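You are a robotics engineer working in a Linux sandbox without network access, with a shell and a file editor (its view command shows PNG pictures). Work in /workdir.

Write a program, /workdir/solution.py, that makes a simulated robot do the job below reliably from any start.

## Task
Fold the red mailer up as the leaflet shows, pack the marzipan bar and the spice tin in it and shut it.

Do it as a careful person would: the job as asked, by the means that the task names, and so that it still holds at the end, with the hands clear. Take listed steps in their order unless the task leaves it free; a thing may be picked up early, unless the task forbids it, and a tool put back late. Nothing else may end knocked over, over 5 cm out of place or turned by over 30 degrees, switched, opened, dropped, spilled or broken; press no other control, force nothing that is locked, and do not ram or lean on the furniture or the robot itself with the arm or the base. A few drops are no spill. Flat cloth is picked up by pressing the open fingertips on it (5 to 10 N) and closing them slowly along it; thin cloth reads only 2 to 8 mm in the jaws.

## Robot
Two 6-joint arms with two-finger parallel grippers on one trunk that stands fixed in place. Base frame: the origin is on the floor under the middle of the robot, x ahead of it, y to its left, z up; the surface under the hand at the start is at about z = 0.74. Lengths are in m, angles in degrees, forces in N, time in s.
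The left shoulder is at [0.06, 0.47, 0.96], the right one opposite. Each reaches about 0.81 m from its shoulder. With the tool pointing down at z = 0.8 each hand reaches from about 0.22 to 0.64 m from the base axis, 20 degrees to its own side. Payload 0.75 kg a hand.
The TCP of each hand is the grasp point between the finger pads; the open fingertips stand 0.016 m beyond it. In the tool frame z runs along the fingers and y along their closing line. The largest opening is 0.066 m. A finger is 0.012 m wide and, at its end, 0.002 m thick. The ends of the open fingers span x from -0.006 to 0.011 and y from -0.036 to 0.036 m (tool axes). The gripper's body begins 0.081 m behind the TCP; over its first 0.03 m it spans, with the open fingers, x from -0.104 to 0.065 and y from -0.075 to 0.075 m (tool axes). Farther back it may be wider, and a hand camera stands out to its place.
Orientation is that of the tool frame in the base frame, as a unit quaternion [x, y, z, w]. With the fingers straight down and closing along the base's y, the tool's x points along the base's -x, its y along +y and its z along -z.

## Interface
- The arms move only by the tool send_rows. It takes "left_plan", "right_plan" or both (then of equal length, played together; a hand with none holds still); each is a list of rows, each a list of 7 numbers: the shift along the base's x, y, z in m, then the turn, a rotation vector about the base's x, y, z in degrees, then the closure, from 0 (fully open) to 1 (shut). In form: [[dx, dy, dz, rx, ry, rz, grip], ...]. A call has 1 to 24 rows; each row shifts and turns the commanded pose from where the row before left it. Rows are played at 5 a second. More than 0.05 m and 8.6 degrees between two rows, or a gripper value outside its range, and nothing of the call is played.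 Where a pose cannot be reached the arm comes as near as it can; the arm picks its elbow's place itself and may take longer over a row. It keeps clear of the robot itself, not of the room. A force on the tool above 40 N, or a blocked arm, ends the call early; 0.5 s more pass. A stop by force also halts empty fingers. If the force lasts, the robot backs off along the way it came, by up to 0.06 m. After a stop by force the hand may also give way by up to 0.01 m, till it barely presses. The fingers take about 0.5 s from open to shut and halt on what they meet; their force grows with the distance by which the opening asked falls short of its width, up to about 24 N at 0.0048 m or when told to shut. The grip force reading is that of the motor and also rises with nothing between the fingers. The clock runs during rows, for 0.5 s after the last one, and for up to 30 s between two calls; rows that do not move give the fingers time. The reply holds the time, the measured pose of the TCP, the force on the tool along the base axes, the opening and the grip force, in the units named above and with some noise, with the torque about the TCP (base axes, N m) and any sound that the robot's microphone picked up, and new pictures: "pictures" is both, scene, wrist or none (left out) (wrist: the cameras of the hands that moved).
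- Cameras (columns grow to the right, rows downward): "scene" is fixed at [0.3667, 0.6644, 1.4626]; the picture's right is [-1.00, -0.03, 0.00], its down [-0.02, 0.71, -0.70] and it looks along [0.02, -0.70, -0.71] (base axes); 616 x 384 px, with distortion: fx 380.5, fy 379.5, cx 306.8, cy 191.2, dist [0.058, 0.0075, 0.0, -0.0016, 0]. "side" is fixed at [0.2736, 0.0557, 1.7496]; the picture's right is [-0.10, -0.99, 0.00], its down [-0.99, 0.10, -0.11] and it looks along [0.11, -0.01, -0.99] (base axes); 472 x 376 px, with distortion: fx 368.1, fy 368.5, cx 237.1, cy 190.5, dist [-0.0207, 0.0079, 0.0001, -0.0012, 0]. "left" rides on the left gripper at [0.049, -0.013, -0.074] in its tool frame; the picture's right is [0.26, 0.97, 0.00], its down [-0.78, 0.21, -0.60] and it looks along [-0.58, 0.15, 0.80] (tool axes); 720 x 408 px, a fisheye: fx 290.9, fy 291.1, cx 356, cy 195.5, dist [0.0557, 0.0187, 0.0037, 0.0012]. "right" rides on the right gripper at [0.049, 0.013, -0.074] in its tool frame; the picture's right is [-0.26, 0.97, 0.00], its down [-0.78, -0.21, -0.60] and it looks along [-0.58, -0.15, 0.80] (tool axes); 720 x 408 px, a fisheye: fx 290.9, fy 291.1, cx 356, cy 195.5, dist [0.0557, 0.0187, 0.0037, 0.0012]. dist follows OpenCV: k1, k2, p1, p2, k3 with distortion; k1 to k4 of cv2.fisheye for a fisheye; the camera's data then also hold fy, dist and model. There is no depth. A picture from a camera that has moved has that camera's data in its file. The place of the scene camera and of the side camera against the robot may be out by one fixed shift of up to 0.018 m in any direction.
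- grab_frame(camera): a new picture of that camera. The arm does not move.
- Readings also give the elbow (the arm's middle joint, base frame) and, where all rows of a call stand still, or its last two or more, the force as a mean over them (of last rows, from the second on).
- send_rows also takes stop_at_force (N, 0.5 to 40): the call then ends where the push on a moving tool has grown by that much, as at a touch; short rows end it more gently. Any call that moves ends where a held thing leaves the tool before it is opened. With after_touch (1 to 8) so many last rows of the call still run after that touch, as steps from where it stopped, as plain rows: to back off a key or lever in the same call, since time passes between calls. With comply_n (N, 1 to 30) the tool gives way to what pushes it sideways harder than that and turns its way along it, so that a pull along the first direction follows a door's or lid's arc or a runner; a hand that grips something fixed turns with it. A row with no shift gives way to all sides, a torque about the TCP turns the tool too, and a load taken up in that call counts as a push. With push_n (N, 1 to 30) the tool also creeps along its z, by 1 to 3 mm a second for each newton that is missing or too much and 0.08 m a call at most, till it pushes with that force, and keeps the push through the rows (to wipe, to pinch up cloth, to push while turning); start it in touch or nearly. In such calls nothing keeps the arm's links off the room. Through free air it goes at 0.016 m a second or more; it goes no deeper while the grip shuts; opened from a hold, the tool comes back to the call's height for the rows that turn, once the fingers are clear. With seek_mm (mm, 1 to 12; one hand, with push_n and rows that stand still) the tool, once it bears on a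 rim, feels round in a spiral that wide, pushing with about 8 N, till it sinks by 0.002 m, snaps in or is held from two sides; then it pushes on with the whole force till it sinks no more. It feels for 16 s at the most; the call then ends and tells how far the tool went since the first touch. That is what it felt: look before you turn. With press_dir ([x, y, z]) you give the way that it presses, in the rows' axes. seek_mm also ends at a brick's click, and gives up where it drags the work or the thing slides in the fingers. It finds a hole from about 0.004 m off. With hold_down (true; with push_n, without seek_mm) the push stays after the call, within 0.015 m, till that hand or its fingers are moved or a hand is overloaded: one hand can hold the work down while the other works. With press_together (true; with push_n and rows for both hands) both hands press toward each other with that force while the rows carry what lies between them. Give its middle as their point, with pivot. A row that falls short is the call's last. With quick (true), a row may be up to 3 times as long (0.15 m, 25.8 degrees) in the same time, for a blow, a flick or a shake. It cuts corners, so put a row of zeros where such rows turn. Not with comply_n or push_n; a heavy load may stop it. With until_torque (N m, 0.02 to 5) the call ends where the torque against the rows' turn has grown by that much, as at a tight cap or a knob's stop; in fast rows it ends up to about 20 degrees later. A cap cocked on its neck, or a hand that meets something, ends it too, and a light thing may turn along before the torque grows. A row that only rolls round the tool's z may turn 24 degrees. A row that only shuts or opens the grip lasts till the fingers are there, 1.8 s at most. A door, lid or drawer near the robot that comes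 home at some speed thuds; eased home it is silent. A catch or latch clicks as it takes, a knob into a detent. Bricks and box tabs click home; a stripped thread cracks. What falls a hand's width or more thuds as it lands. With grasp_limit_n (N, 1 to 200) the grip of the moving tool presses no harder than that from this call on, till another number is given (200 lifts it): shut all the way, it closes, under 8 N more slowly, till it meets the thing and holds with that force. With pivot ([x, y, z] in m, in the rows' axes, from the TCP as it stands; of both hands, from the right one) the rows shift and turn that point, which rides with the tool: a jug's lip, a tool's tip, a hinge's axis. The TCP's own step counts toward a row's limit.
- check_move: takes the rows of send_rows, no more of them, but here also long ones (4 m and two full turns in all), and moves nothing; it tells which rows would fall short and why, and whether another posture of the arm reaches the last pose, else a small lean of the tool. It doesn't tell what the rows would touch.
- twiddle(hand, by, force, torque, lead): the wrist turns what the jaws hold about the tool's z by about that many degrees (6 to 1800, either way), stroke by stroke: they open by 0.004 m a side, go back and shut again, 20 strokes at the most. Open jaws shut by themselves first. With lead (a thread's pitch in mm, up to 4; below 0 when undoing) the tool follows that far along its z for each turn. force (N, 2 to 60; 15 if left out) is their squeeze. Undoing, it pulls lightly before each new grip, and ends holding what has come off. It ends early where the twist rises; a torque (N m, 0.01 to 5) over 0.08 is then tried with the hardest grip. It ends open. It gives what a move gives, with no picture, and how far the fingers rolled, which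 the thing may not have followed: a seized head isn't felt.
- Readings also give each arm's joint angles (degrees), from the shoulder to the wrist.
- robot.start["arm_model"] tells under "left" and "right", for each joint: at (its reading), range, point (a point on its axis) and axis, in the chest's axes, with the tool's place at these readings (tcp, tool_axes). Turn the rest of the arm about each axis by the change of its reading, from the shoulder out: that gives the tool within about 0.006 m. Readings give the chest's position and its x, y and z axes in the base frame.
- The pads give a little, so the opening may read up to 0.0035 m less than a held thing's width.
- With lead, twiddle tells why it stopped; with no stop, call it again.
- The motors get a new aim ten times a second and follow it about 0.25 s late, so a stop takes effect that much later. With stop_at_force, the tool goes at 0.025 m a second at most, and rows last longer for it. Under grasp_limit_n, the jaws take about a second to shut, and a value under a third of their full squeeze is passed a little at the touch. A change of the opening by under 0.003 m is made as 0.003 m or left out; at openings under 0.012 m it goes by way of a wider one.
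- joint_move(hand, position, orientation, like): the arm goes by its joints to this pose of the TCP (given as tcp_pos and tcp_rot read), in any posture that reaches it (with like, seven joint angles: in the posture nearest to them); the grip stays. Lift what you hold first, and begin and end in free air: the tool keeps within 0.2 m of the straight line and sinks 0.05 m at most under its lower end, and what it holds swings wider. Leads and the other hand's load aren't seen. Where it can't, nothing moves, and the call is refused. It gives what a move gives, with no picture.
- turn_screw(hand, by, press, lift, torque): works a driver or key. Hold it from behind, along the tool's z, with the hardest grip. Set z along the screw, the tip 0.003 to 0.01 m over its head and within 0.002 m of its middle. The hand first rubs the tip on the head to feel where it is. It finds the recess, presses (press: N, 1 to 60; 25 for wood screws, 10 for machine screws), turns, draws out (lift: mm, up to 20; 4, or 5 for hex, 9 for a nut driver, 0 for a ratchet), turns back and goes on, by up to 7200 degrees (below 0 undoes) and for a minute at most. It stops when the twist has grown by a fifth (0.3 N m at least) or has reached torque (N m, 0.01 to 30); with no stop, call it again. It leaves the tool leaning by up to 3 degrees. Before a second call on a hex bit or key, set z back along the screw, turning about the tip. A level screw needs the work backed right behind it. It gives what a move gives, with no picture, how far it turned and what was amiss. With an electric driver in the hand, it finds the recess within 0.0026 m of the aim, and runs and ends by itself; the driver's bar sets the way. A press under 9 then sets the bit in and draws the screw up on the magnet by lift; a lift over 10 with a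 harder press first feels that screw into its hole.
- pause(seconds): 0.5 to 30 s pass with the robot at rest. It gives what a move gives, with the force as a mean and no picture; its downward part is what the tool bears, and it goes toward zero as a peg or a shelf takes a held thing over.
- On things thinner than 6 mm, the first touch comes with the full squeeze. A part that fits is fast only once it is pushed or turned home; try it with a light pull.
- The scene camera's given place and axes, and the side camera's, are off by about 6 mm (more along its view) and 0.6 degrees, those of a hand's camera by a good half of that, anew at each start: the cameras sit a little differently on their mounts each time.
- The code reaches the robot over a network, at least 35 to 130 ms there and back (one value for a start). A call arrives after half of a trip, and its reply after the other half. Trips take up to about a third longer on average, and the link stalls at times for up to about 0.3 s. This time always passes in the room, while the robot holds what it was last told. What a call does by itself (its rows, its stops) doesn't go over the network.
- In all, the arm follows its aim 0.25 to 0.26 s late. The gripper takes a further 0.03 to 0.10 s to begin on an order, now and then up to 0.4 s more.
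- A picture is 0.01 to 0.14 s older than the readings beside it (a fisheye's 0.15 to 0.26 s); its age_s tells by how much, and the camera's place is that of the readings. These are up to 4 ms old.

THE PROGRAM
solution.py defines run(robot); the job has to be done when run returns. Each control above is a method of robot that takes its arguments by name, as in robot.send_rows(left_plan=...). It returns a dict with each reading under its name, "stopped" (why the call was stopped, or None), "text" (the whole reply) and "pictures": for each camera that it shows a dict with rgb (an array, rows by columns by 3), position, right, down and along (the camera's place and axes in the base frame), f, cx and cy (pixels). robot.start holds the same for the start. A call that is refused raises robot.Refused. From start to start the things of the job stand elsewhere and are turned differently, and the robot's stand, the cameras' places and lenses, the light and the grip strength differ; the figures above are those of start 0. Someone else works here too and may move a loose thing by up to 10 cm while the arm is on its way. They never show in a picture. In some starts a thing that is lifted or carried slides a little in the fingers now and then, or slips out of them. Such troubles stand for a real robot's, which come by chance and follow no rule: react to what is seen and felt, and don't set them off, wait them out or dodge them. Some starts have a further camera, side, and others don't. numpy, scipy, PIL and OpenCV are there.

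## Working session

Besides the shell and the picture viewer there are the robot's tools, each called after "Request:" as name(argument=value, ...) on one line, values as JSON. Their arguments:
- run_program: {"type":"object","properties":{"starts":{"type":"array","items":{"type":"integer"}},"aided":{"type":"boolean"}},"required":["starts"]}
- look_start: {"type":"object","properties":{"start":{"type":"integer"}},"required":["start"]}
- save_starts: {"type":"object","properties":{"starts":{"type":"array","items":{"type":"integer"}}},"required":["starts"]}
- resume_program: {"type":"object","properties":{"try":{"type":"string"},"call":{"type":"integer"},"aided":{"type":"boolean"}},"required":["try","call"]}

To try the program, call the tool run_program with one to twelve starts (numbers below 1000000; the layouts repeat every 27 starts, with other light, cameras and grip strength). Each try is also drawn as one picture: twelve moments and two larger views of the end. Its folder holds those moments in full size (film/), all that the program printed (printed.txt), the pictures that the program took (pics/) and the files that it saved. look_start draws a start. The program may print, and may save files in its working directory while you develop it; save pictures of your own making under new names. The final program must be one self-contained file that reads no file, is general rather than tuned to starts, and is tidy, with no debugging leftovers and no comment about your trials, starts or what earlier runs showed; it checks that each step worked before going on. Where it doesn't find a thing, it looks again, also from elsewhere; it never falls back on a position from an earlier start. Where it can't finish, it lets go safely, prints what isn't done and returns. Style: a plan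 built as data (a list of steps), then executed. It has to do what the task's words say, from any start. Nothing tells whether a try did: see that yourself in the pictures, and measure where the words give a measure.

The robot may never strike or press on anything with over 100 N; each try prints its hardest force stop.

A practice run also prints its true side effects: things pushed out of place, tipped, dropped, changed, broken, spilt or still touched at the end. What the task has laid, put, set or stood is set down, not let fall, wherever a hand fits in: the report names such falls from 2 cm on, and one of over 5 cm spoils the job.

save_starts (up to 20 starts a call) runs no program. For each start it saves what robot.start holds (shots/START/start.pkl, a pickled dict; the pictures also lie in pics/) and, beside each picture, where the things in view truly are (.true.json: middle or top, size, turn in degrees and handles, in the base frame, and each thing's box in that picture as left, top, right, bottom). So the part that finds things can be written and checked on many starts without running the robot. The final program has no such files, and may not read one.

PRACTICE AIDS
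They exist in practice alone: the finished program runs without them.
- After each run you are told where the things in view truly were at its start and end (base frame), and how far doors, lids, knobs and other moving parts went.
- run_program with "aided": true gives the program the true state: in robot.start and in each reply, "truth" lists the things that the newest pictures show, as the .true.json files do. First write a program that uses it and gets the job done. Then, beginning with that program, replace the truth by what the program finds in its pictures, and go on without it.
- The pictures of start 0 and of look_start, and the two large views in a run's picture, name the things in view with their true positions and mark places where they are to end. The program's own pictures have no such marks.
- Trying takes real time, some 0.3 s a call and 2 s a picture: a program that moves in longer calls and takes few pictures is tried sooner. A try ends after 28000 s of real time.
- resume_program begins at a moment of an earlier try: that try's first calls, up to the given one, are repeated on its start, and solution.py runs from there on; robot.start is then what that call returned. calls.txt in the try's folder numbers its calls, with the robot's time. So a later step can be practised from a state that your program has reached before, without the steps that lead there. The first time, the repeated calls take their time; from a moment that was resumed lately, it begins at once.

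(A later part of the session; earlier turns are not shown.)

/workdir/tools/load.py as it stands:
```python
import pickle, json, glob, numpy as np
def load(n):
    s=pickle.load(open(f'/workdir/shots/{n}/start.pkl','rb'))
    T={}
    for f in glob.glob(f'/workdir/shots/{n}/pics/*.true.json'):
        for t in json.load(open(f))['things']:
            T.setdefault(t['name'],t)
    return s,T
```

View /workdir/out/sides.png

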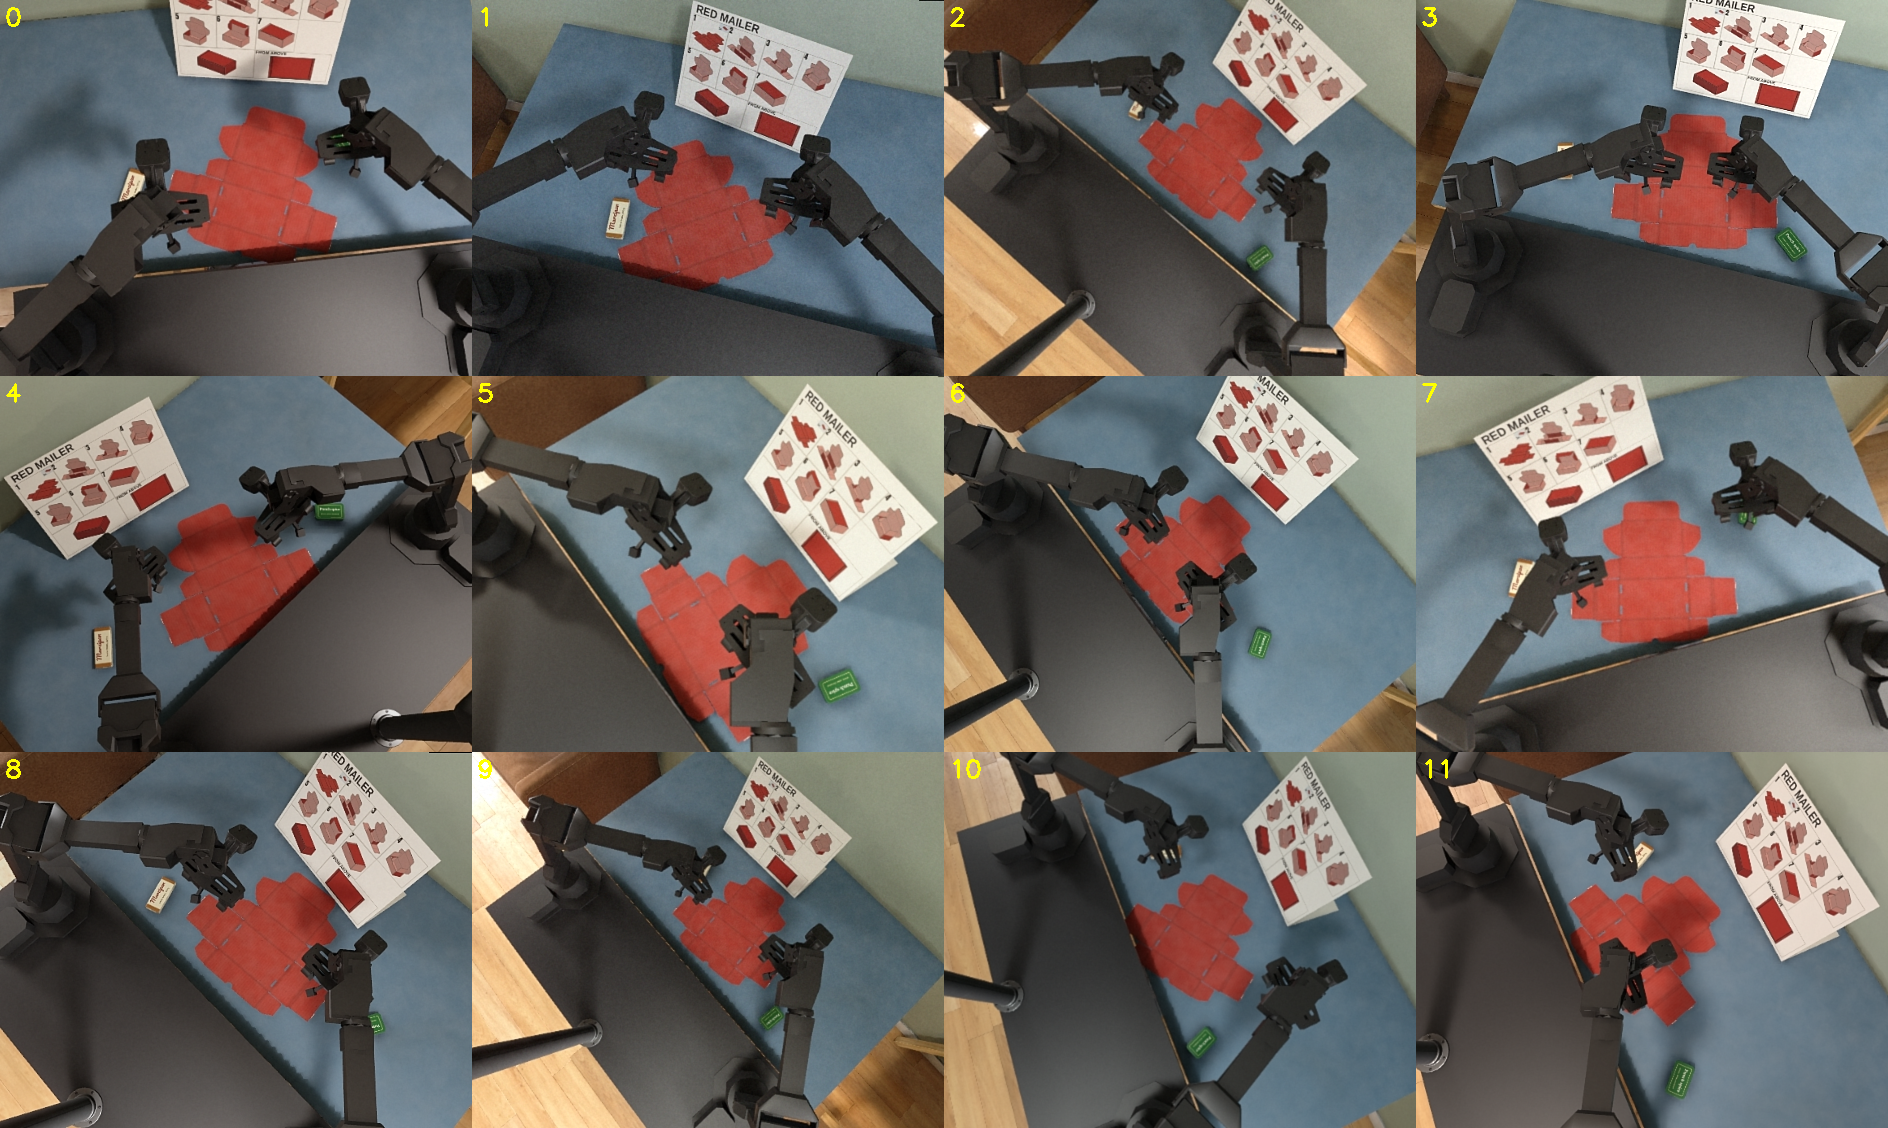

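```bash
cd /workdir; mkdir -p dev; cat > dev/lib0.py <<'E'
import numpy as np, cv2, pickle, json
from scipy.spatial.transform import Rotation as Rot
np.set_printoptions(precision=4, suppress=True, linewidth=200)
DOWN = Rot.from_quat([0, 1, 0, 0])
def rz(a): return Rot.from_euler('z', a, degrees=True)
def ry(a): return Rot.from_euler('y', a, degrees=True)
def rx(a): return Rot.from_euler('x', a, degrees=True)
class Rig:
    def __init__(s, robot):
        s.r = robot; s.last = robot.start
        s.p = {h: np.array(robot.start[h+'_tcp_pos']) for h in ('left','right')}
        s.q = {h: Rot.from_quat(robot.start[h+'_tcp_rot']) for h in ('left','right')}
        s.g = {h: 1-robot.start[h+'_gripper_width']/0.066 for h in ('left','right')}
        for h in s.g: s.g[h] = float(np.clip(s.g[h],0,1))
    def go(s, step=0.03, rstep=8, hold=0, n=None, kw={}, **t):
        N = 1
        T = {}
        for h, v in t.items():
            p, q, g = v
            p = s.p[h] if p is None else np.array(p, float); q = s.q[h] if q is None else q; g = s.g[h] if g is None else g
            rv = (q*s.q[h].inv()).as_rotvec(degrees=True)
            N = max(N, int(np.ceil(np.linalg.norm(p-s.p[h])/step)), int(np.ceil(np.linalg.norm(rv)/rstep)))
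            T[h] = (p, q, g, rv)
        if n: N = max(N, n)
        rows = {h: [[*map(float,(p-s.p[h])/N), *map(float,rv/N), float(g)]]*N + [[0,0,0,0,0,0,float(g)]]*hold for h,(p,q,g,rv) in T.items()}
        for h,(p,q,g,rv) in T.items(): s.p[h], s.q[h], s.g[h] = p, q, g
        M = N+hold
        for i in range(0, M, 24):
            s.last = s.r.send_rows(**{h+'_plan': r[i:i+24] for h, r in rows.items()}, **kw)
            if s.last['stopped']: print('STOPPED', s.last['stopped']); break
        for h in t: s.show(h)
        return s.last
    def show(s, h):
        L = s.last
        print(h, 't', L['time_s'], 'cmd', s.p[h], 'err', (np.array(L[h+'_tcp_pos'])-s.p[h])*1000, 'rot', (Rot.from_quat(L[h+'_tcp_rot'])*s.q[h].inv()).as_rotvec(degrees=True).round(1), 'F', L[h+'_ft_force'], 'w', L[h+'_gripper_width'], 'J', L[h+'_joint angles'])
    def grab(s, cam, name):
        r = s.r.grab_frame(camera=cam)
        pickle.dump(r, open(name+'.pkl','wb'))
        return r
E
cat > dev/e1.py <<'E'
def run(robot):
    R = Rig(robot)
    print([a for a in dir(robot) if not a.startswith('_')])
    r = R.go(left=([0.3,0.35,1.0],DOWN,0), right=([0.45,0.0,0.98],ry(-15)*DOWN,0), hold=2)
    print(r['text']); print(list(r))
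    r = R.grab('right','a0'); print(r['text']); print(list(r))
    R.go(right=([0.58,0.0,1.0],ry(-35)*DOWN,0), hold=2); R.grab('right','a1')
    R.go(right=([0.62,0.08,0.98],ry(-35)*DOWN,0), hold=2); R.grab('right','a2')
    R.go(right=([0.62,-0.10,0.98],ry(-35)*DOWN,0), hold=2); R.grab('right','a3')
    R.go(right=([0.32,-0.10,0.86],ry(0)*DOWN,0), hold=2); R.grab('right','a4')
    R.go(right=([0.32,-0.40,0.95],ry(0)*DOWN,1), left=([0.38,0.14,0.83],DOWN,0),hold=2); R.grab('left','a5'); R.grab('right','a6')
    R.go(left=([0.3,0.42,0.95],DOWN,0),hold=2); R.grab('side','a7'); R.grab('scene','a8')
E
cat dev/lib0.py dev/e1.py > solution.py
```

```text
(no output)
```

Request:
run_program(starts=[0], aided=true)

```text
start 0: the program ran to its end; ended at 16 s after 16 calls; force stops 0; side effects: none; picture: runs/003_start0/film.png
truly, at the start (base frame, m): red mailer middle [0.317, 0.01, 0.741], turned -112.0 degrees; marzipan bar middle [0.408, 0.322, 0.749], turned -23.0 degrees; red mailer inside top [0.321, 0.008, 0.743], turned -112.0 degrees; spice tin middle [0.473, -0.269, 0.749], turned -147.0 degrees; red mailer right lid wing middle [0.437, -0.159, 0.741], turned to 0.0 degrees (shut 90.0, open 0.0); red mailer right back ear middle [0.352, -0.134, 0.741], turned to 0.0 degrees (shut 90.0, open 0.0); red mailer lid middle [0.479, -0.057, 0.741], turned to -0.0 degrees (shut 90.0, open 0.0); red mailer right wall top middle [0.254, -0.143, 0.741], turned to 0.0 degrees (shut 90.0, open 0.0); red mailer right outer wall middle [0.268, -0.11, 0.741], turned to -0.0 degrees (shut 90.0, open 0.0); red mailer right inner wall middle [0.241, -0.174, 0.741], turned to 0.0 degrees (shut 90.0, open 0.0); red mailer back wall middle [0.399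, -0.024, 0.741], turned to -0.0 degrees (shut 90.0, open 0.0); red mailer tuck flap middle [0.555, -0.088, 0.741], turned to -0.0 degrees (shut 90.0, open 0.0); red mailer left front ear middle [0.283, 0.154, 0.741], turned to -0.0 degrees (shut 90.0, open 0.0); red mailer left outer wall middle [0.367, 0.13, 0.741], turned to -0.0 degrees (shut 90.0, open 0.0); red mailer left wall top middle [0.38, 0.162, 0.741], turned to 0.0 degrees (shut 90.0, open 0.0); red mailer left inner wall middle [0.393, 0.194, 0.741], turned to 0.0 degrees (shut 90.0, open 0.0)
truly, at the end (base frame, m): red mailer middle [0.317, 0.01, 0.741], turned -112.0 degrees; marzipan bar middle [0.408, 0.322, 0.749], turned -23.0 degrees; red mailer inside top [0.321, 0.008, 0.743], turned -112.0 degrees; spice tin middle [0.473, -0.269, 0.749], turned -147.0 degrees; red mailer left inner wall middle [0.393, 0.194, 0.741], turned to 0.0 degrees (shut 90.0, open 0.0); red mailer left front ear middle [0.283, 0.154, 0.741], turned to -0.0 degrees (shut 90.0, open 0.0); red mailer left wall top middle [0.38, 0.162, 0.741], turned to 0.0 degrees (shut 90.0, open 0.0); red mailer left outer wall middle [0.367, 0.13, 0.741], turned to -0.0 degrees (shut 90.0, open 0.0); red mailer right inner wall middle [0.241, -0.174, 0.741], turned to 0.0 degrees (shut 90.0, open 0.0); red mailer left back ear middle [0.443, 0.088, 0.741], turned to 0.0 degrees (shut 90.0, open 0.0); red mailer right wall top middle [0.254, -0.143, 0.741], turned to 0.0 degrees (shut 90.0, open 0.0); red mailer front wall middle [0.236, 0.043, 0.741], turned to 0.0 degrees (shut 90.0, open 0.0)
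truly, parts that move: red mailer right lid wing turns from 90 (shut) to 0 (open) degrees: 0 at the start, 0 to 0 on the way, 0 at the end; red mailer right back ear turns from 90 (shut) to 0 (open) degrees: 0 at the start, 0 to 0 on the way, 0 at the end; red mailer lid turns from 90 (shut) to 0 (open) degrees: -0 at the start, -0 to -0 on the way, -0 at the end; red mailer right wall top turns from 90 (shut) to 0 (open) degrees: 0 at the start, 0 to 0 on the way, 0 at the end; red mailer right outer wall turns from 90 (shut) to 0 (open) degrees: -0 at the start, -0 to -0 on the way, -0 at the end; red mailer right inner wall turns from 90 (shut) to 0 (open) degrees: 0 at the start, 0 to 0 on the way, 0 at the end; red mailer back wall turns from 90 (shut) to 0 (open) degrees: -0 at the start, -0 to -0 on the way, -0 at the end; red mailer tuck flap turns from 90 (shut) to 0 (open) degrees: -0 at the start, -0 to -0 on the way, -0 at the end
[0.16, 0.13, 0.0]
left_gripper_width: 0.066
left_gripper_force: 0.0
left_joint angles: [26.7, -15.5, 0.0, 117.6, 0.2, 78.2, 26.9]
left_elbow: [0.0401, 0.48, 1.2652]
right_tcp_pos: [0.446, -0.0164, 0.973]
right_tcp_rot: [-0.004, 0.993, -0.006, 0.114]
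right_ft_force: [-1.6, -2.7, 1.5]
right_torque: [-0.09, 0.22, 0.02]
right_gripper_width: 0.066
right_gripper_force: 0.1
right_joint angles: [53.2, 58.0, 0.0, 12.8, -11.1, 101.7, 49.8]
right_elbow: [0.2311, -0.2411, 1.0691]
right hand out of reach, approached as far as the arm can: row 7 (row 7: the arm is stretched; short by 0.016 m and 1.0 degrees)
left joints allow a turn about the tool's z of: [200.0, -140.0]
right joints allow a turn about the tool's z of: [120.0, -220.0]
chest position: [-0.0001, 0.0001, 0.9599]
chest axes: [[1.0, 0.0, 0.0], [0.0, 1.0, 0.0], [0.0, 0.0, 1.0]]
['stopped', 'text', 'time_s', 'left_tcp_pos', 'left_tcp_rot', 'left_ft_force', 'left_torque', 'left_gripper_width', 'left_gripper_force', 'left_joint angles', 'left_elbow', 'right_tcp_pos', 'right_tcp_rot', 'right_ft_force', 'right_torque', 'right_gripper_width', 'right_gripper_force', 'right_joint angles', 'right_elbow', 'right hand out of reach, approached as far as the arm can', "left joints allow a turn about the tool's z of", "right joints allow a turn about the tool's z of", 'chest position', 'chest axes', 'truth', 'pictures']
taken
['stopped', 'text', 'taken', 'truth', 'pictures']
right t 2.8 cmd [0.58 0.   1.  ] err [-130.8  -16.4  -25. ] rot [-0.8 20.9  0.1] F [-1.2, -1.8, 0.8] w 0.066 J [53.2, 57.8, 0.0, 12.8, -11.8, 101.1, 49.7]
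right t 3.7 cmd [0.62 0.08 0.98] err [-170.8  -96.3   -4.9] rot [-0.8 20.7  0.1] F [-1.0, -1.3, 1.2] w 0.066 J [53.2, 57.9, 0.0, 12.8, -11.8, 101.0, 49.7]
right t 6.1 cmd [ 0.62 -0.1   0.98] err [-169.6 -100.    -9.1] rot [-0.7 21.2  0. ] F [11.6, 10.1, 1.8] w 0.066 J [38.5, 17.1, 0.0, 85.3, -9.8, 67.5, 41.2]
right t 9.4 cmd [ 0.32 -0.1   0.86] err [-169.9  -98.3    1.8] rot [-0.3 19.8  0. ] F [3.0, 4.7, -2.7] w 0.066 J [59.9, 6.5, 0.0, 125.8, 19.7, 59.8, 48.2]
right t 12.8 cmd [ 0.32 -0.4   0.95] err [-174.   -96.1    0.6] rot [ 0.8 20.6  0. ] F [1.0, 1.1, -6.8] w 0.0 J [-10.5, -34.9, 0.0, 144.9, -2.8, 90.5, -10.1]
left t 12.8 cmd [0.38 0.14 0.83] err [-1.4  2.4 -2.1] rot [0.2 0.3 0.1] F [-8.6, 7.6, 2.0] w 0.066 J [45.7, 30.7, 0.0, 91.5, 0.2, 58.2, 45.7]
left t 16.1 cmd [0.3  0.42 0.95] err [ 1.2 -1.4  3. ] rot [-0.6  0.   0.2] F [8.2, -1.9, 0.3] w 0.066 J [11.7, -17.3, 0.0, 129.1, 0.6, 68.1, 11.6]
```

```bash
cd /workdir; ls -R runs/003_start0 | head -60; cat runs/003_start0/calls.txt; head -20 runs/003_start0/printed.txt
```

```text
runs/003_start0:
a0.pkl
a1.pkl
a2.pkl
a3.pkl
a4.pkl
a5.pkl
a6.pkl
a7.pkl
a8.pkl
calls.txt
film
film.png
pics
printed.txt
solution.py

runs/003_start0/film:
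00_0s.png
01_0s.png
02_6s.png
03_6s.png
04_6s.png
05_13s.png
06_13s.png
07_16s.png
08_16s.png
09_16s.png
10_16s.png
11_16s.png

runs/003_start0/pics:
000_left.json
000_left.png
000_right.json
000_right.png
000_scene.json
000_scene.png
000_side.json
000_side.png
002_right.json
002_right.png
004_right.json
004_right.png
006_right.json
006_right.png
009_right.json
009_right.png
011_right.json
011_right.png
014_left.json
014_left.png
015_right.json
015_right.png
017_side.json
017_side.png
018_scene.json
018_scene.png
1 2.0 s send_rows
2 2.0 s grab_frame
3 2.8 s send_rows
4 2.9 s grab_frame
5 3.7 s send_rows
6 3.7 s grab_frame
7 6.1 s send_rows
8 6.2 s grab_frame
9 9.4 s send_rows
10 9.6 s grab_frame
11 12.8 s send_rows
12 12.8 s grab_frame
13 12.9 s grab_frame
14 16.1 s send_rows
15 16.1 s grab_frame
16 16.2 s grab_frame
['Refused', 'start']
left t 2.0 cmd [0.3  0.35 1.  ] err [ 0.3 -1.8  2.1] rot [0.  0.5 0.3] F [7.3, -4.3, 3.5] w 0.066 J [26.7, -15.5, 0.0, 117.6, 0.2, 78.2, 26.9]
right t 2.0 cmd [0.45 0.   0.98] err [ -4.  -16.4  -7. ] rot [-0.7  1.9  0.4] F [-1.6, -2.7, 1.5] w 0.066 J [53.2, 58.0, 0.0, 12.8, -11.1, 101.7, 49.8]
time_s: 2.0
left_tcp_pos: [0.3003, 0.3482, 1.0021]
left_tcp_rot: [-0.003, 1.0, 0.0, -0.004]
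left_ft_force: [7.3, -4.3, 3.5]
left_torque: [0.16, 0.13, 0.0]
left_gripper_width: 0.066
left_gripper_force: 0.0
left_joint angles: [26.7, -15.5, 0.0, 117.6, 0.2, 78.2, 26.9]
left_elbow: [0.0401, 0.48, 1.2652]
right_tcp_pos: [0.446, -0.0164, 0.973]
right_tcp_rot: [-0.004, 0.993, -0.006, 0.114]
right_ft_force: [-1.6, -2.7, 1.5]
right_torque: [-0.09, 0.22, 0.02]
right_gripper_width: 0.066
right_gripper_force: 0.1
right_joint angles: [53.2, 58.0, 0.0, 12.8, -11.1, 101.7, 49.8]
right_elbow: [0.2311, -0.2411, 1.0691]
```

View /workdir/runs/003_start0/film.png

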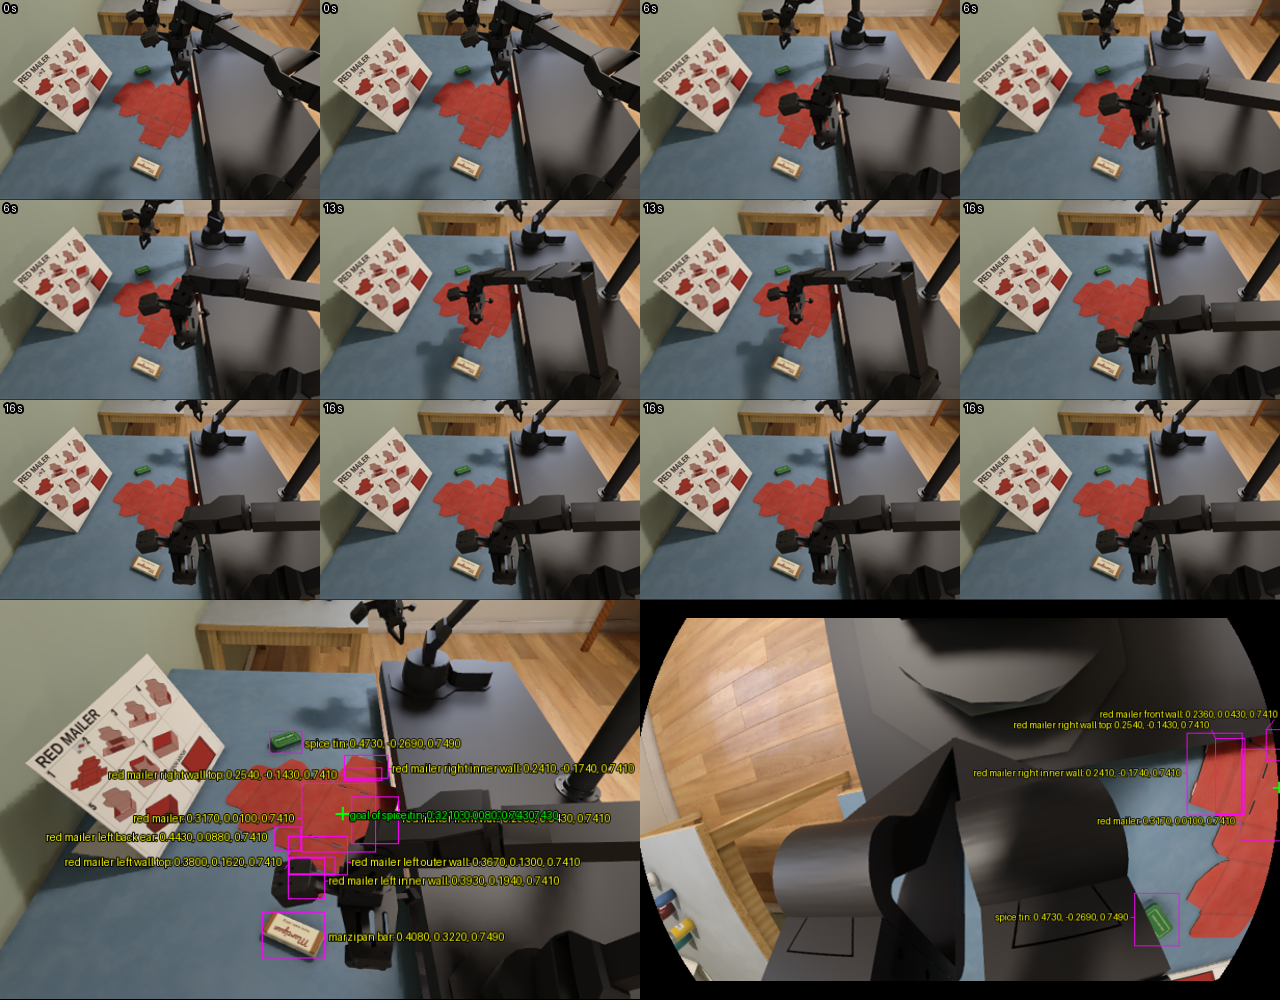

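```bash
cd /workdir; python3 -c "
import cv2,numpy as np
a=cv2.imread('runs/003_start0/pics/004_right.png')[::-1,::-1]
b=cv2.imread('runs/003_start0/pics/014_left.png')[::-1,::-1]
cv2.imwrite('out/a.png',cv2.resize(np.vstack([a,b]),None,fx=1.6,fy=1.6,interpolation=cv2.INTER_CUBIC))
"
```

```text
(no output)
```

View /workdir/out/a.png

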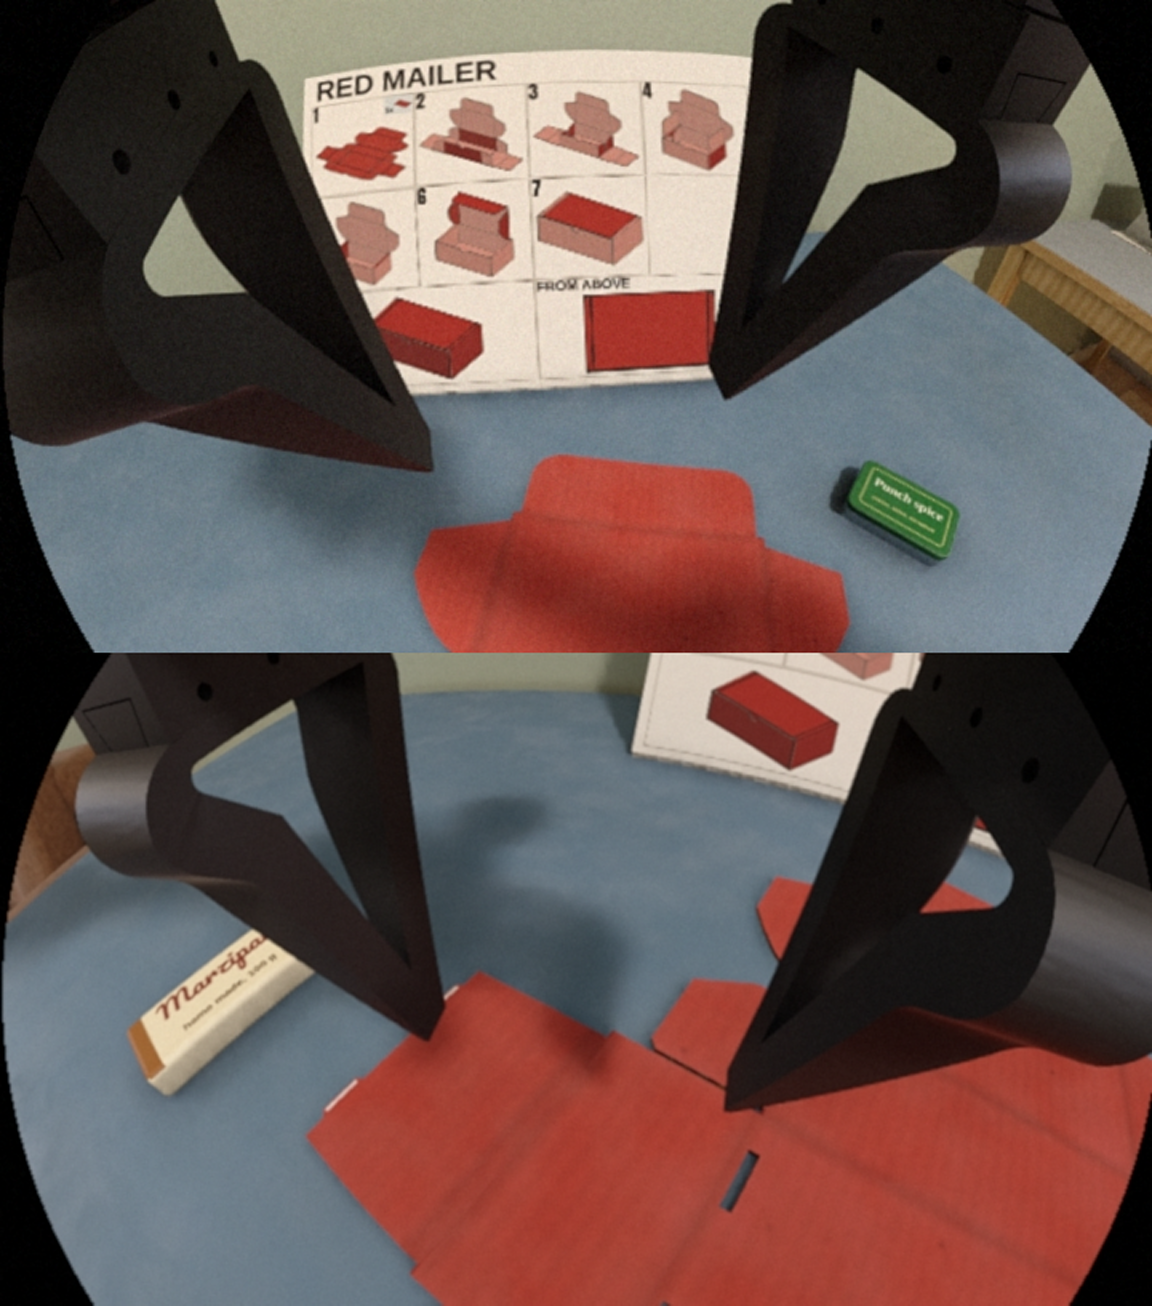

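```bash
cd /workdir
cat > dev/kin.py <<'E'
SHOULDER = {'left': np.array([0.06, 0.47, 0.96]), 'right': np.array([0.06, -0.47, 0.96])}
UPPER, FORE, TOOL = 0.3059, 0.3, 0.1997
def ik(h, p, q):
    """joint angles j1,j2,j4,j5,j6,j7 (signs as right arm), wrist distance"""
    M = q.as_matrix(); w = p - TOOL*M[:,2] - SHOULDER[h]
    d = np.linalg.norm(w); j1 = np.arctan2(w[1], w[0]); r = np.hypot(w[0], w[1])
    dd = min(d, UPPER+FORE-1e-4)
    a = np.arccos((UPPER**2+dd**2-FORE**2)/(2*UPPER*dd)); b = np.arccos((UPPER**2+FORE**2-dd**2)/(2*UPPER*FORE))
    el = np.arctan2(w[2], r)+a
    j2 = np.pi/2-el; j4 = np.pi-b
    fe = el-j4
    F = (Rot.from_euler('z', j1)*Rot.from_euler('y', -fe)).as_matrix()
    z = F.T@M[:,2]
    j6 = np.arccos(np.clip(z[0],-1,1)); j5 = np.arctan2(z[1], -z[2])
    G = F@(Rot.from_euler('x', j5)*Rot.from_euler('y', j6)).as_matrix()
    y = G.T@M[:,1]
    j7 = np.arctan2(y[2], y[1])
    return np.degrees([j1,j2,j4,j5,j6,j7]), d
def tool(z, x=None, y=None):
    z = np.array(z,float); z/=np.linalg.norm(z)
    if x is not None:
        x = np.array(x,float); x-=z*(x@z); x/=np.linalg.norm(x); y=np.cross(z,x)
    else:
        y = np.array(y,float); y-=z*(y@z); y/=np.linalg.norm(y); x=np.cross(y,z)
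    return Rot.from_matrix(np.c_[x,y,z])
E
cat > dev/cam.py <<'E'
def cam_axes(c): return np.array([c['right'], c['down'], c['along']], float)
def project_local(c, P):
    P = np.asarray(P, float); k = c['dist']
    if c['model'] == 'fisheye':
        r = np.hypot(P[...,0], P[...,1])+1e-12; t = np.arctan2(r, P[...,2]); t2 = t*t
        s = t*(1+t2*(k[0]+t2*(k[1]+t2*(k[2]+t2*k[3]))))/r
        u, v = P[...,0]*s, P[...,1]*s
    else:
        x, y = P[...,0]/P[...,2], P[...,1]/P[...,2]; r2 = x*x+y*y
        s = 1+r2*(k[0]+r2*(k[1]+r2*k[4]))
        u = x*s+2*k[2]*x*y+k[3]*(r2+2*x*x); v = y*s+k[2]*(r2+2*y*y)+2*k[3]*x*y
    return np.stack([u*c['f']+c['cx'], v*c['fy']+c['cy']], -1)
def project(c, P): return project_local(c, (np.asarray(P,float)-c['position'])@cam_axes(c).T)
def rays_local(c, uv):
    uv = np.asarray(uv, float); k = c['dist']
    u, v = (uv[...,0]-c['cx'])/c['f'], (uv[...,1]-c['cy'])/c['fy']
    if c['model'] == 'fisheye':
        r = np.hypot(u, v)+1e-12; t = r.copy()
        for _ in range(10):
            t2 = t*t; t = r/(1+t2*(k[0]+t2*(k[1]+t2*(k[2]+t2*k[3]))))
        return np.stack([u/r*np.sin(t), v/r*np.sin(t), np.cos(t)], -1)
    x, y = u.copy(), v.copy()
    for _ in range(8):
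        r2 = x*x+y*y; s = 1+r2*(k[0]+r2*(k[1]+r2*k[4]))
        x, y = (u-2*k[2]*x*y-k[3]*(r2+2*x*x))/s, (v-k[2]*(r2+2*y*y)-2*k[3]*x*y)/s
    d = np.stack([x, y, np.ones_like(x)], -1)
    return d/np.linalg.norm(d, axis=-1, keepdims=True)
def rays(c, uv): return rays_local(c, uv)@cam_axes(c)
def on_plane(c, uv, z):
    d = rays(c, uv); return c['position']+d*((z-c['position'][2])/d[...,2])[...,None]
E
cat > tools/common.py <<'E'
import sys; sys.path.insert(0,'/workdir/tools')
for f in ('lib0','kin','cam'): exec(open(f'/workdir/dev/{f}.py').read())
from load import load
E
cat > /tmp/t.py <<'E'
exec(open('/workdir/tools/common.py').read())
for n in (0,1,2):
    s,T=load(n)
    for h in ('left','right'):
        print(ik(h,np.array(s[h+'_tcp_pos']),Rot.from_quat(s[h+'_tcp_rot'])), s[h+'_joint angles'])
print(ik('right',np.array([0.446, -0.0164, 0.973]),Rot.from_quat([-0.004, 0.993, -0.006, 0.114])),[53.2, 58.0, 0.0, 12.8, -11.1, 101.7, 49.8])
E
python3 /tmp/t.py
cat > dev/e2.py <<'E'
def run(robot):
    R = Rig(robot)
    qR = tool([0,0.87,-0.5], x=[0,-0.5,-0.87])
    R.go(left=([0.33,0.2,0.98],DOWN,0), right=([0.33,-0.2,0.98],DOWN,0))
    R.go(right=([0.33,-0.2,0.95],rz(90)*DOWN,0))
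    R.go(left=([0.33,0.05,0.93],DOWN,0), right=([0.33,-0.10,0.93],qR,0), hold=3)
    k=0
    for a,g in ((0,0),(0,1),(45,1),(90,1),(90,0),(135,0),(-90,0),(-90,1)):
        if a==-90 and g==0: R.go(left=(None,DOWN,g))
        r=R.go(left=(None,rz(a)*DOWN,g), hold=4)
        pickle.dump(r,open(f'b{k}s.pkl','wb')); R.grab('right',f'b{k}'); k+=1
    R.go(left=([0.33,0.3,0.98],DOWN,0))
    for g in (0,0.3,0.6,1):
        r=R.go(left=(None,None,g), hold=5)
        pickle.dump(r,open(f'b{k}s.pkl','wb')); R.grab('left',f'b{k}'); k+=1
E
cat dev/lib0.py dev/kin.py dev/cam.py dev/e2.py > solution.py
```

```text
(array([-50.0563,  17.1023,  68.8642,   0.0049,  94.9285, -49.7122]), np.float64(0.49975565063666466)) [50.1, 6.0, 0.0, 79.9, 0.0, 95.0, 49.7]
(array([39.3266, 28.8027, 68.6825,  0.153 , 83.426 , 39.0787]), np.float64(0.5002979577286428)) [39.3, 17.6, 0.0, 79.9, 0.1, 83.5, 39.1]
(array([-40.7957,  19.4416,  76.447 ,   0.0604,  84.9195, -40.6869]), np.float64(0.4760111140413896)) [40.8, 8.3, 0.0, 87.6, 0.0, 85.1, 40.6]
(array([52.5155, 29.9194, 59.193 , -0.0564, 91.712 , 52.285 ]), np.float64(0.5268533060678443)) [52.5, 18.8, 0.0, 70.3, 0.0, 91.9, 52.2]
(array([-42.3563,  26.0014,  74.4769,  -0.1246,  80.3389, -42.1053]), np.float64(0.4823848704506171)) [42.4, 14.8, 0.0, 85.6, 0.1, 80.5, 42.1]
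(array([37.7122, 22.1527, 73.076 , -0.1055, 85.5748, 37.3774]), np.float64(0.48683047764537724)) [37.7, 10.9, 0.0, 84.3, 0.0, 85.6, 37.4]
(array([ 53.2197,  68.6174,   2.7276, -11.0504, 101.0288,  49.913 ]), np.float64(0.6057283835233239)) [53.2, 58.0, 0.0, 12.8, -11.1, 101.7, 49.8]
```

Request:
run_program(starts=[2])

```text
start 2: the program ran to its end; ended at 40 s after 29 calls; force stops 0; side effects: none; picture: runs/004_start2/film.png
truly, at the start (base frame, m): red mailer middle [0.359, -0.001, 0.741], turned -89.0 degrees; marzipan bar middle [0.412, 0.305, 0.749], turned 13.0 degrees; red mailer inside top [0.363, -0.001, 0.743], turned -89.0 degrees; spice tin middle [0.264, -0.357, 0.749], turned 166.0 degrees; red mailer left inner wall middle [0.356, 0.198, 0.741], turned to 0.0 degrees (shut 90.0, open 0.0); red mailer left wall top middle [0.356, 0.164, 0.741], turned to 0.0 degrees (shut 90.0, open 0.0); red mailer left outer wall middle [0.357, 0.129, 0.741], turned to -0.0 degrees (shut 90.0, open 0.0); red mailer left back ear middle [0.444, 0.12, 0.741], turned to 0.0 degrees (shut 90.0, open 0.0); red mailer left front ear middle [0.27, 0.117, 0.741], turned to -0.0 degrees (shut 90.0, open 0.0); red mailer right inner wall middle [0.362, -0.2, 0.741], turned to 0.0 degrees (shut 90.0, open 0.0); red mailer right wall top middle [0.361, -0.166, 0.741], turned to 0.0 degrees (shut 90.0, open 0.0); red mailer right outer wall middle [0.361, -0.131, 0.741], turned to -0.0 degrees (shut 90.0, open 0.0); red mailer left lid wing middle [0.532, 0.112, 0.741], turned to 0.0 degrees (shut 90.0, open 0.0); red mailer right back ear middle [0.447, -0.12, 0.741], turned to 0.0 degrees (shut 90.0, open 0.0); red mailer back wall middle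 [0.447, 0.0, 0.741], turned to -0.0 degrees (shut 90.0, open 0.0); red mailer right front ear middle [0.274, -0.122, 0.741], turned to -0.0 degrees (shut 90.0, open 0.0)
truly, at the end (base frame, m): red mailer middle [0.359, -0.001, 0.741], turned -89.0 degrees; marzipan bar middle [0.412, 0.305, 0.749], turned 13.0 degrees; red mailer inside top [0.363, -0.001, 0.743], turned -89.0 degrees; spice tin middle [0.264, -0.357, 0.749], turned 166.0 degrees; red mailer right outer wall middle [0.361, -0.131, 0.741], turned to -0.0 degrees (shut 90.0, open 0.0); red mailer right wall top middle [0.361, -0.166, 0.741], turned to 0.0 degrees (shut 90.0, open 0.0); red mailer right front ear middle [0.274, -0.122, 0.741], turned to -0.0 degrees (shut 90.0, open 0.0); red mailer right inner wall middle [0.362, -0.2, 0.741], turned to 0.0 degrees (shut 90.0, open 0.0); red mailer right back ear middle [0.447, -0.12, 0.741], turned to 0.0 degrees (shut 90.0, open 0.0); red mailer front wall middle [0.271, -0.003, 0.741], turned to 0.0 degrees (shut 90.0, open 0.0); red mailer back wall middle [0.447, 0.0, 0.741], turned to -0.0 degrees (shut 90.0, open 0.0); red mailer left inner wall middle [0.356, 0.198, 0.741], turned to 0.0 degrees (shut 90.0, open 0.0); red mailer left wall top middle [0.356, 0.164, 0.741], turned to 0.0 degrees (shut 90.0, open 0.0); red mailer right lid wing middle [0.535, -0.109, 0.741], turned to 0.0 degrees (shut 90.0, open 0.0); red mailer left outer wall middle [0.357, 0.129, 0.741], turned to -0.0 degrees (shut 90.0, open 0.0); red mailer lid middle [0.533, 0.001, 0.741], turned to -0.0 degrees (shut 90.0, open 0.0)
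truly, parts that move: red mailer left inner wall turns from 90 (shut) to 0 (open) degrees: 0 at the start, 0 to 0 on the way, 0 at the end; red mailer left wall top turns from 90 (shut) to 0 (open) degrees: 0 at the start, 0 to 0 on the way, 0 at the end; red mailer left outer wall turns from 90 (shut) to 0 (open) degrees: -0 at the start, -0 to -0 on the way, -0 at the end; red mailer left back ear turns from 90 (shut) to 0 (open) degrees: 0 at the start, 0 to 0 on the way, 0 at the end; red mailer left front ear turns from 90 (shut) to 0 (open) degrees: -0 at the start, -0 to -0 on the way, -0 at the end; red mailer right inner wall turns from 90 (shut) to 0 (open) degrees: 0 at the start, 0 to 0 on the way, 0 at the end; red mailer right wall top turns from 90 (shut) to 0 (open) degrees: 0 at the start, 0 to 0 on the way, 0 at the end; red mailer right outer wall turns from 90 (shut) to 0 (open) degrees: -0 at the start, -0 to -0 on the way, -0 at the end
   0.95] err [ 0.2 -0.5  4.9] rot [ 0.4  1.1 -0.2] F [1.0, 0.3, 3.6] w 0.0659 J [44.4, 7.6, 0.0, 100.8, 1.0, 72.0, -45.7]
left t 6.8 cmd [0.33 0.05 0.93] err [-0.8  1.   0.3] rot [ 0.1 -0.2  0. ] F [-7.7, 11.7, -1.6] w 0.0659 J [57.4, 30.5, 0.0, 70.7, -0.2, 78.8, 57.3]
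right t 6.8 cmd [ 0.33 -0.1   0.93] err [0.8 0.1 4. ] rot [0.3 0.5 0.6] F [0.1, 0.1, 3.7] w 0.0659 J [35.6, 12.1, 0.0, 121.9, 89.0, 45.7, -123.5]
left t 8.4 cmd [0.33 0.05 0.93] err [-0.7  0.8  0.4] rot [ 0.1 -0.2  0. ] F [-6.3, 11.2, -2.0] w 0.0659 J [57.4, 30.5, 0.0, 70.6, -0.2, 78.8, 57.4]
left t 10.4 cmd [0.33 0.05 0.93] err [-1.   0.5  0.3] rot [ 0.1 -0.2  0. ] F [-4.1, 6.6, -0.5] w 0.0 J [57.4, 30.5, 0.0, 70.6, -0.2, 78.8, 57.4]
left t 13.0 cmd [0.33 0.05 0.93] err [-0.2  1.3  1.2] rot [ 1.1 -0.5 -0.1] F [-6.1, 9.1, -0.6] w 0.0 J [57.6, 30.9, 0.0, 69.8, -1.0, 79.9, 102.6]
left t 15.6 cmd [0.33 0.05 0.93] err [-0.2  0.9  0.4] rot [ 1.8 -0.2 -0.2] F [-7.8, 10.8, -1.6] w 0.0 J [57.7, 31.6, 0.0, 68.8, -1.1, 80.9, 147.6]
left t 17.6 cmd [0.33 0.05 0.93] err [-0.3  0.7  0.4] rot [ 1.7 -0.2 -0.2] F [-4.3, 7.0, -0.7] w 0.0659 J [57.7, 31.7, 0.0, 68.7, -1.1, 80.9, 147.6]
left t 19.1 cmd [0.33 0.05 0.93] err [0.6 1.6 0. ] rot [  1.7   0.5 -17.4] F [-7.8, 11.9, -2.3] w 0.0659 J [57.4, 31.8, 0.0, 68.5, -0.7, 81.2, 175.1]
left t 23.1 cmd [0.33 0.05 0.93] err [ 0.6  1.2 -8.4] rot [  0.9   0.5 -16.9] F [8.0, -12.4, 0.5] w 0.0659 J [57.2, 31.8, 0.0, 70.2, -0.2, 79.0, 40.3]
left t 26.9 cmd [0.33 0.05 0.93] err [ 0.6  1.7 -3.6] rot [  0.7   1.5 -16.7] F [-4.0, 5.0, -2.5] w 0.0659 J [56.8, 31.8, 0.0, 69.3, 0.7, 80.4, -50.0]
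left t 28.9 cmd [0.33 0.05 0.93] err [ 0.8  1.8 -3.5] rot [  0.7   1.5 -16.7] F [2.2, -1.9, 0.6] w 0.0 J [56.8, 31.8, 0.0, 69.3, 0.6, 80.4, -50.0]
left t 31.9 cmd [0.33 0.3  0.98] err [ 3.3 -1.6  1.5] rot [ -0.1   0.2 -17.1] F [8.6, -4.6, -0.7] w 0.0655 J [32.0, -4.7, 0.0, 110.7, 0.2, 74.2, 14.9]
left t 33.6 cmd [0.33 0.3  0.98] err [ 2.7 -1.5  1.1] rot [  0.    0.3 -17.1] F [7.9, -5.7, -1.0] w 0.0655 J [32.0, -4.7, 0.0, 110.8, 0.2, 74.2, 14.9]
left t 35.6 cmd [0.33 0.3  0.98] err [ 2.4 -1.4  1.1] rot [  0.    0.3 -17.1] F [5.7, -4.0, -0.2] w 0.0464 J [32.0, -4.7, 0.0, 110.8, 0.2, 74.3, 14.8]
left t 37.6 cmd [0.33 0.3  0.98] err [ 2.2 -1.3  1.1] rot [  0.    0.5 -17.1] F [6.3, -4.2, 0.4] w 0.0265 J [32.0, -4.8, 0.0, 110.8, 0.3, 74.3, 14.8]
left t 39.5 cmd [0.33 0.3  0.98] err [ 1.7 -0.4  0.8] rot [  0.    0.5 -17.1] F [8.9, -5.1, 1.0] w 0.0 J [32.0, -4.9, 0.0, 111.0, 0.2, 74.3, 14.8]
```

```bash
cd /workdir; cat > /tmp/t.py <<'E'
exec(open('/workdir/tools/common.py').read())
ims=[]
for k in (0,1,3,4,6,7):
    r=pickle.load(open(f'runs/004_start2/b{k}.pkl','rb'))['pictures']['right']
    s=pickle.load(open(f'runs/004_start2/b{k}s.pkl','rb'))
    # rectify onto plane y=0.05
    X,Z=np.meshgrid(np.linspace(-0.13,0.13,600),np.linspace(0.16,-0.04,461))
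    p=np.array(s['left_tcp_pos'])
    P=np.stack([p[0]+X,np.full_like(X,p[1]),p[2]+Z],-1)
    uv=project(r,P).astype(np.float32)
    im=cv2.remap(r['rgb'],uv[...,0],uv[...,1],cv2.INTER_CUBIC)
    im=(255*(im/255.)**0.55).astype(np.uint8)
    for z in np.arange(-0.04,0.16,0.02):
        v=int((0.16-z)/0.2*460); cv2.line(im,(0,v),(15,v),(255,255,0),1); cv2.putText(im,'%d'%round(z*1000),(17,v+4),0,0.35,(255,255,0))
    for x in np.arange(-0.12,0.13,0.02):
        u=int((x+0.13)/0.26*599); cv2.line(im,(u,445),(u,460),(255,255,0),1);cv2.putText(im,'%d'%round(x*1000),(u-8,440),0,0.35,(255,255,0))
    ims.append(im)
cv2.imwrite('out/a.png',np.vstack([np.hstack(ims[:3]),np.hstack(ims[3:])])[:,:,::-1])
E
python3 /tmp/t.py
```

```text
(no output)
```

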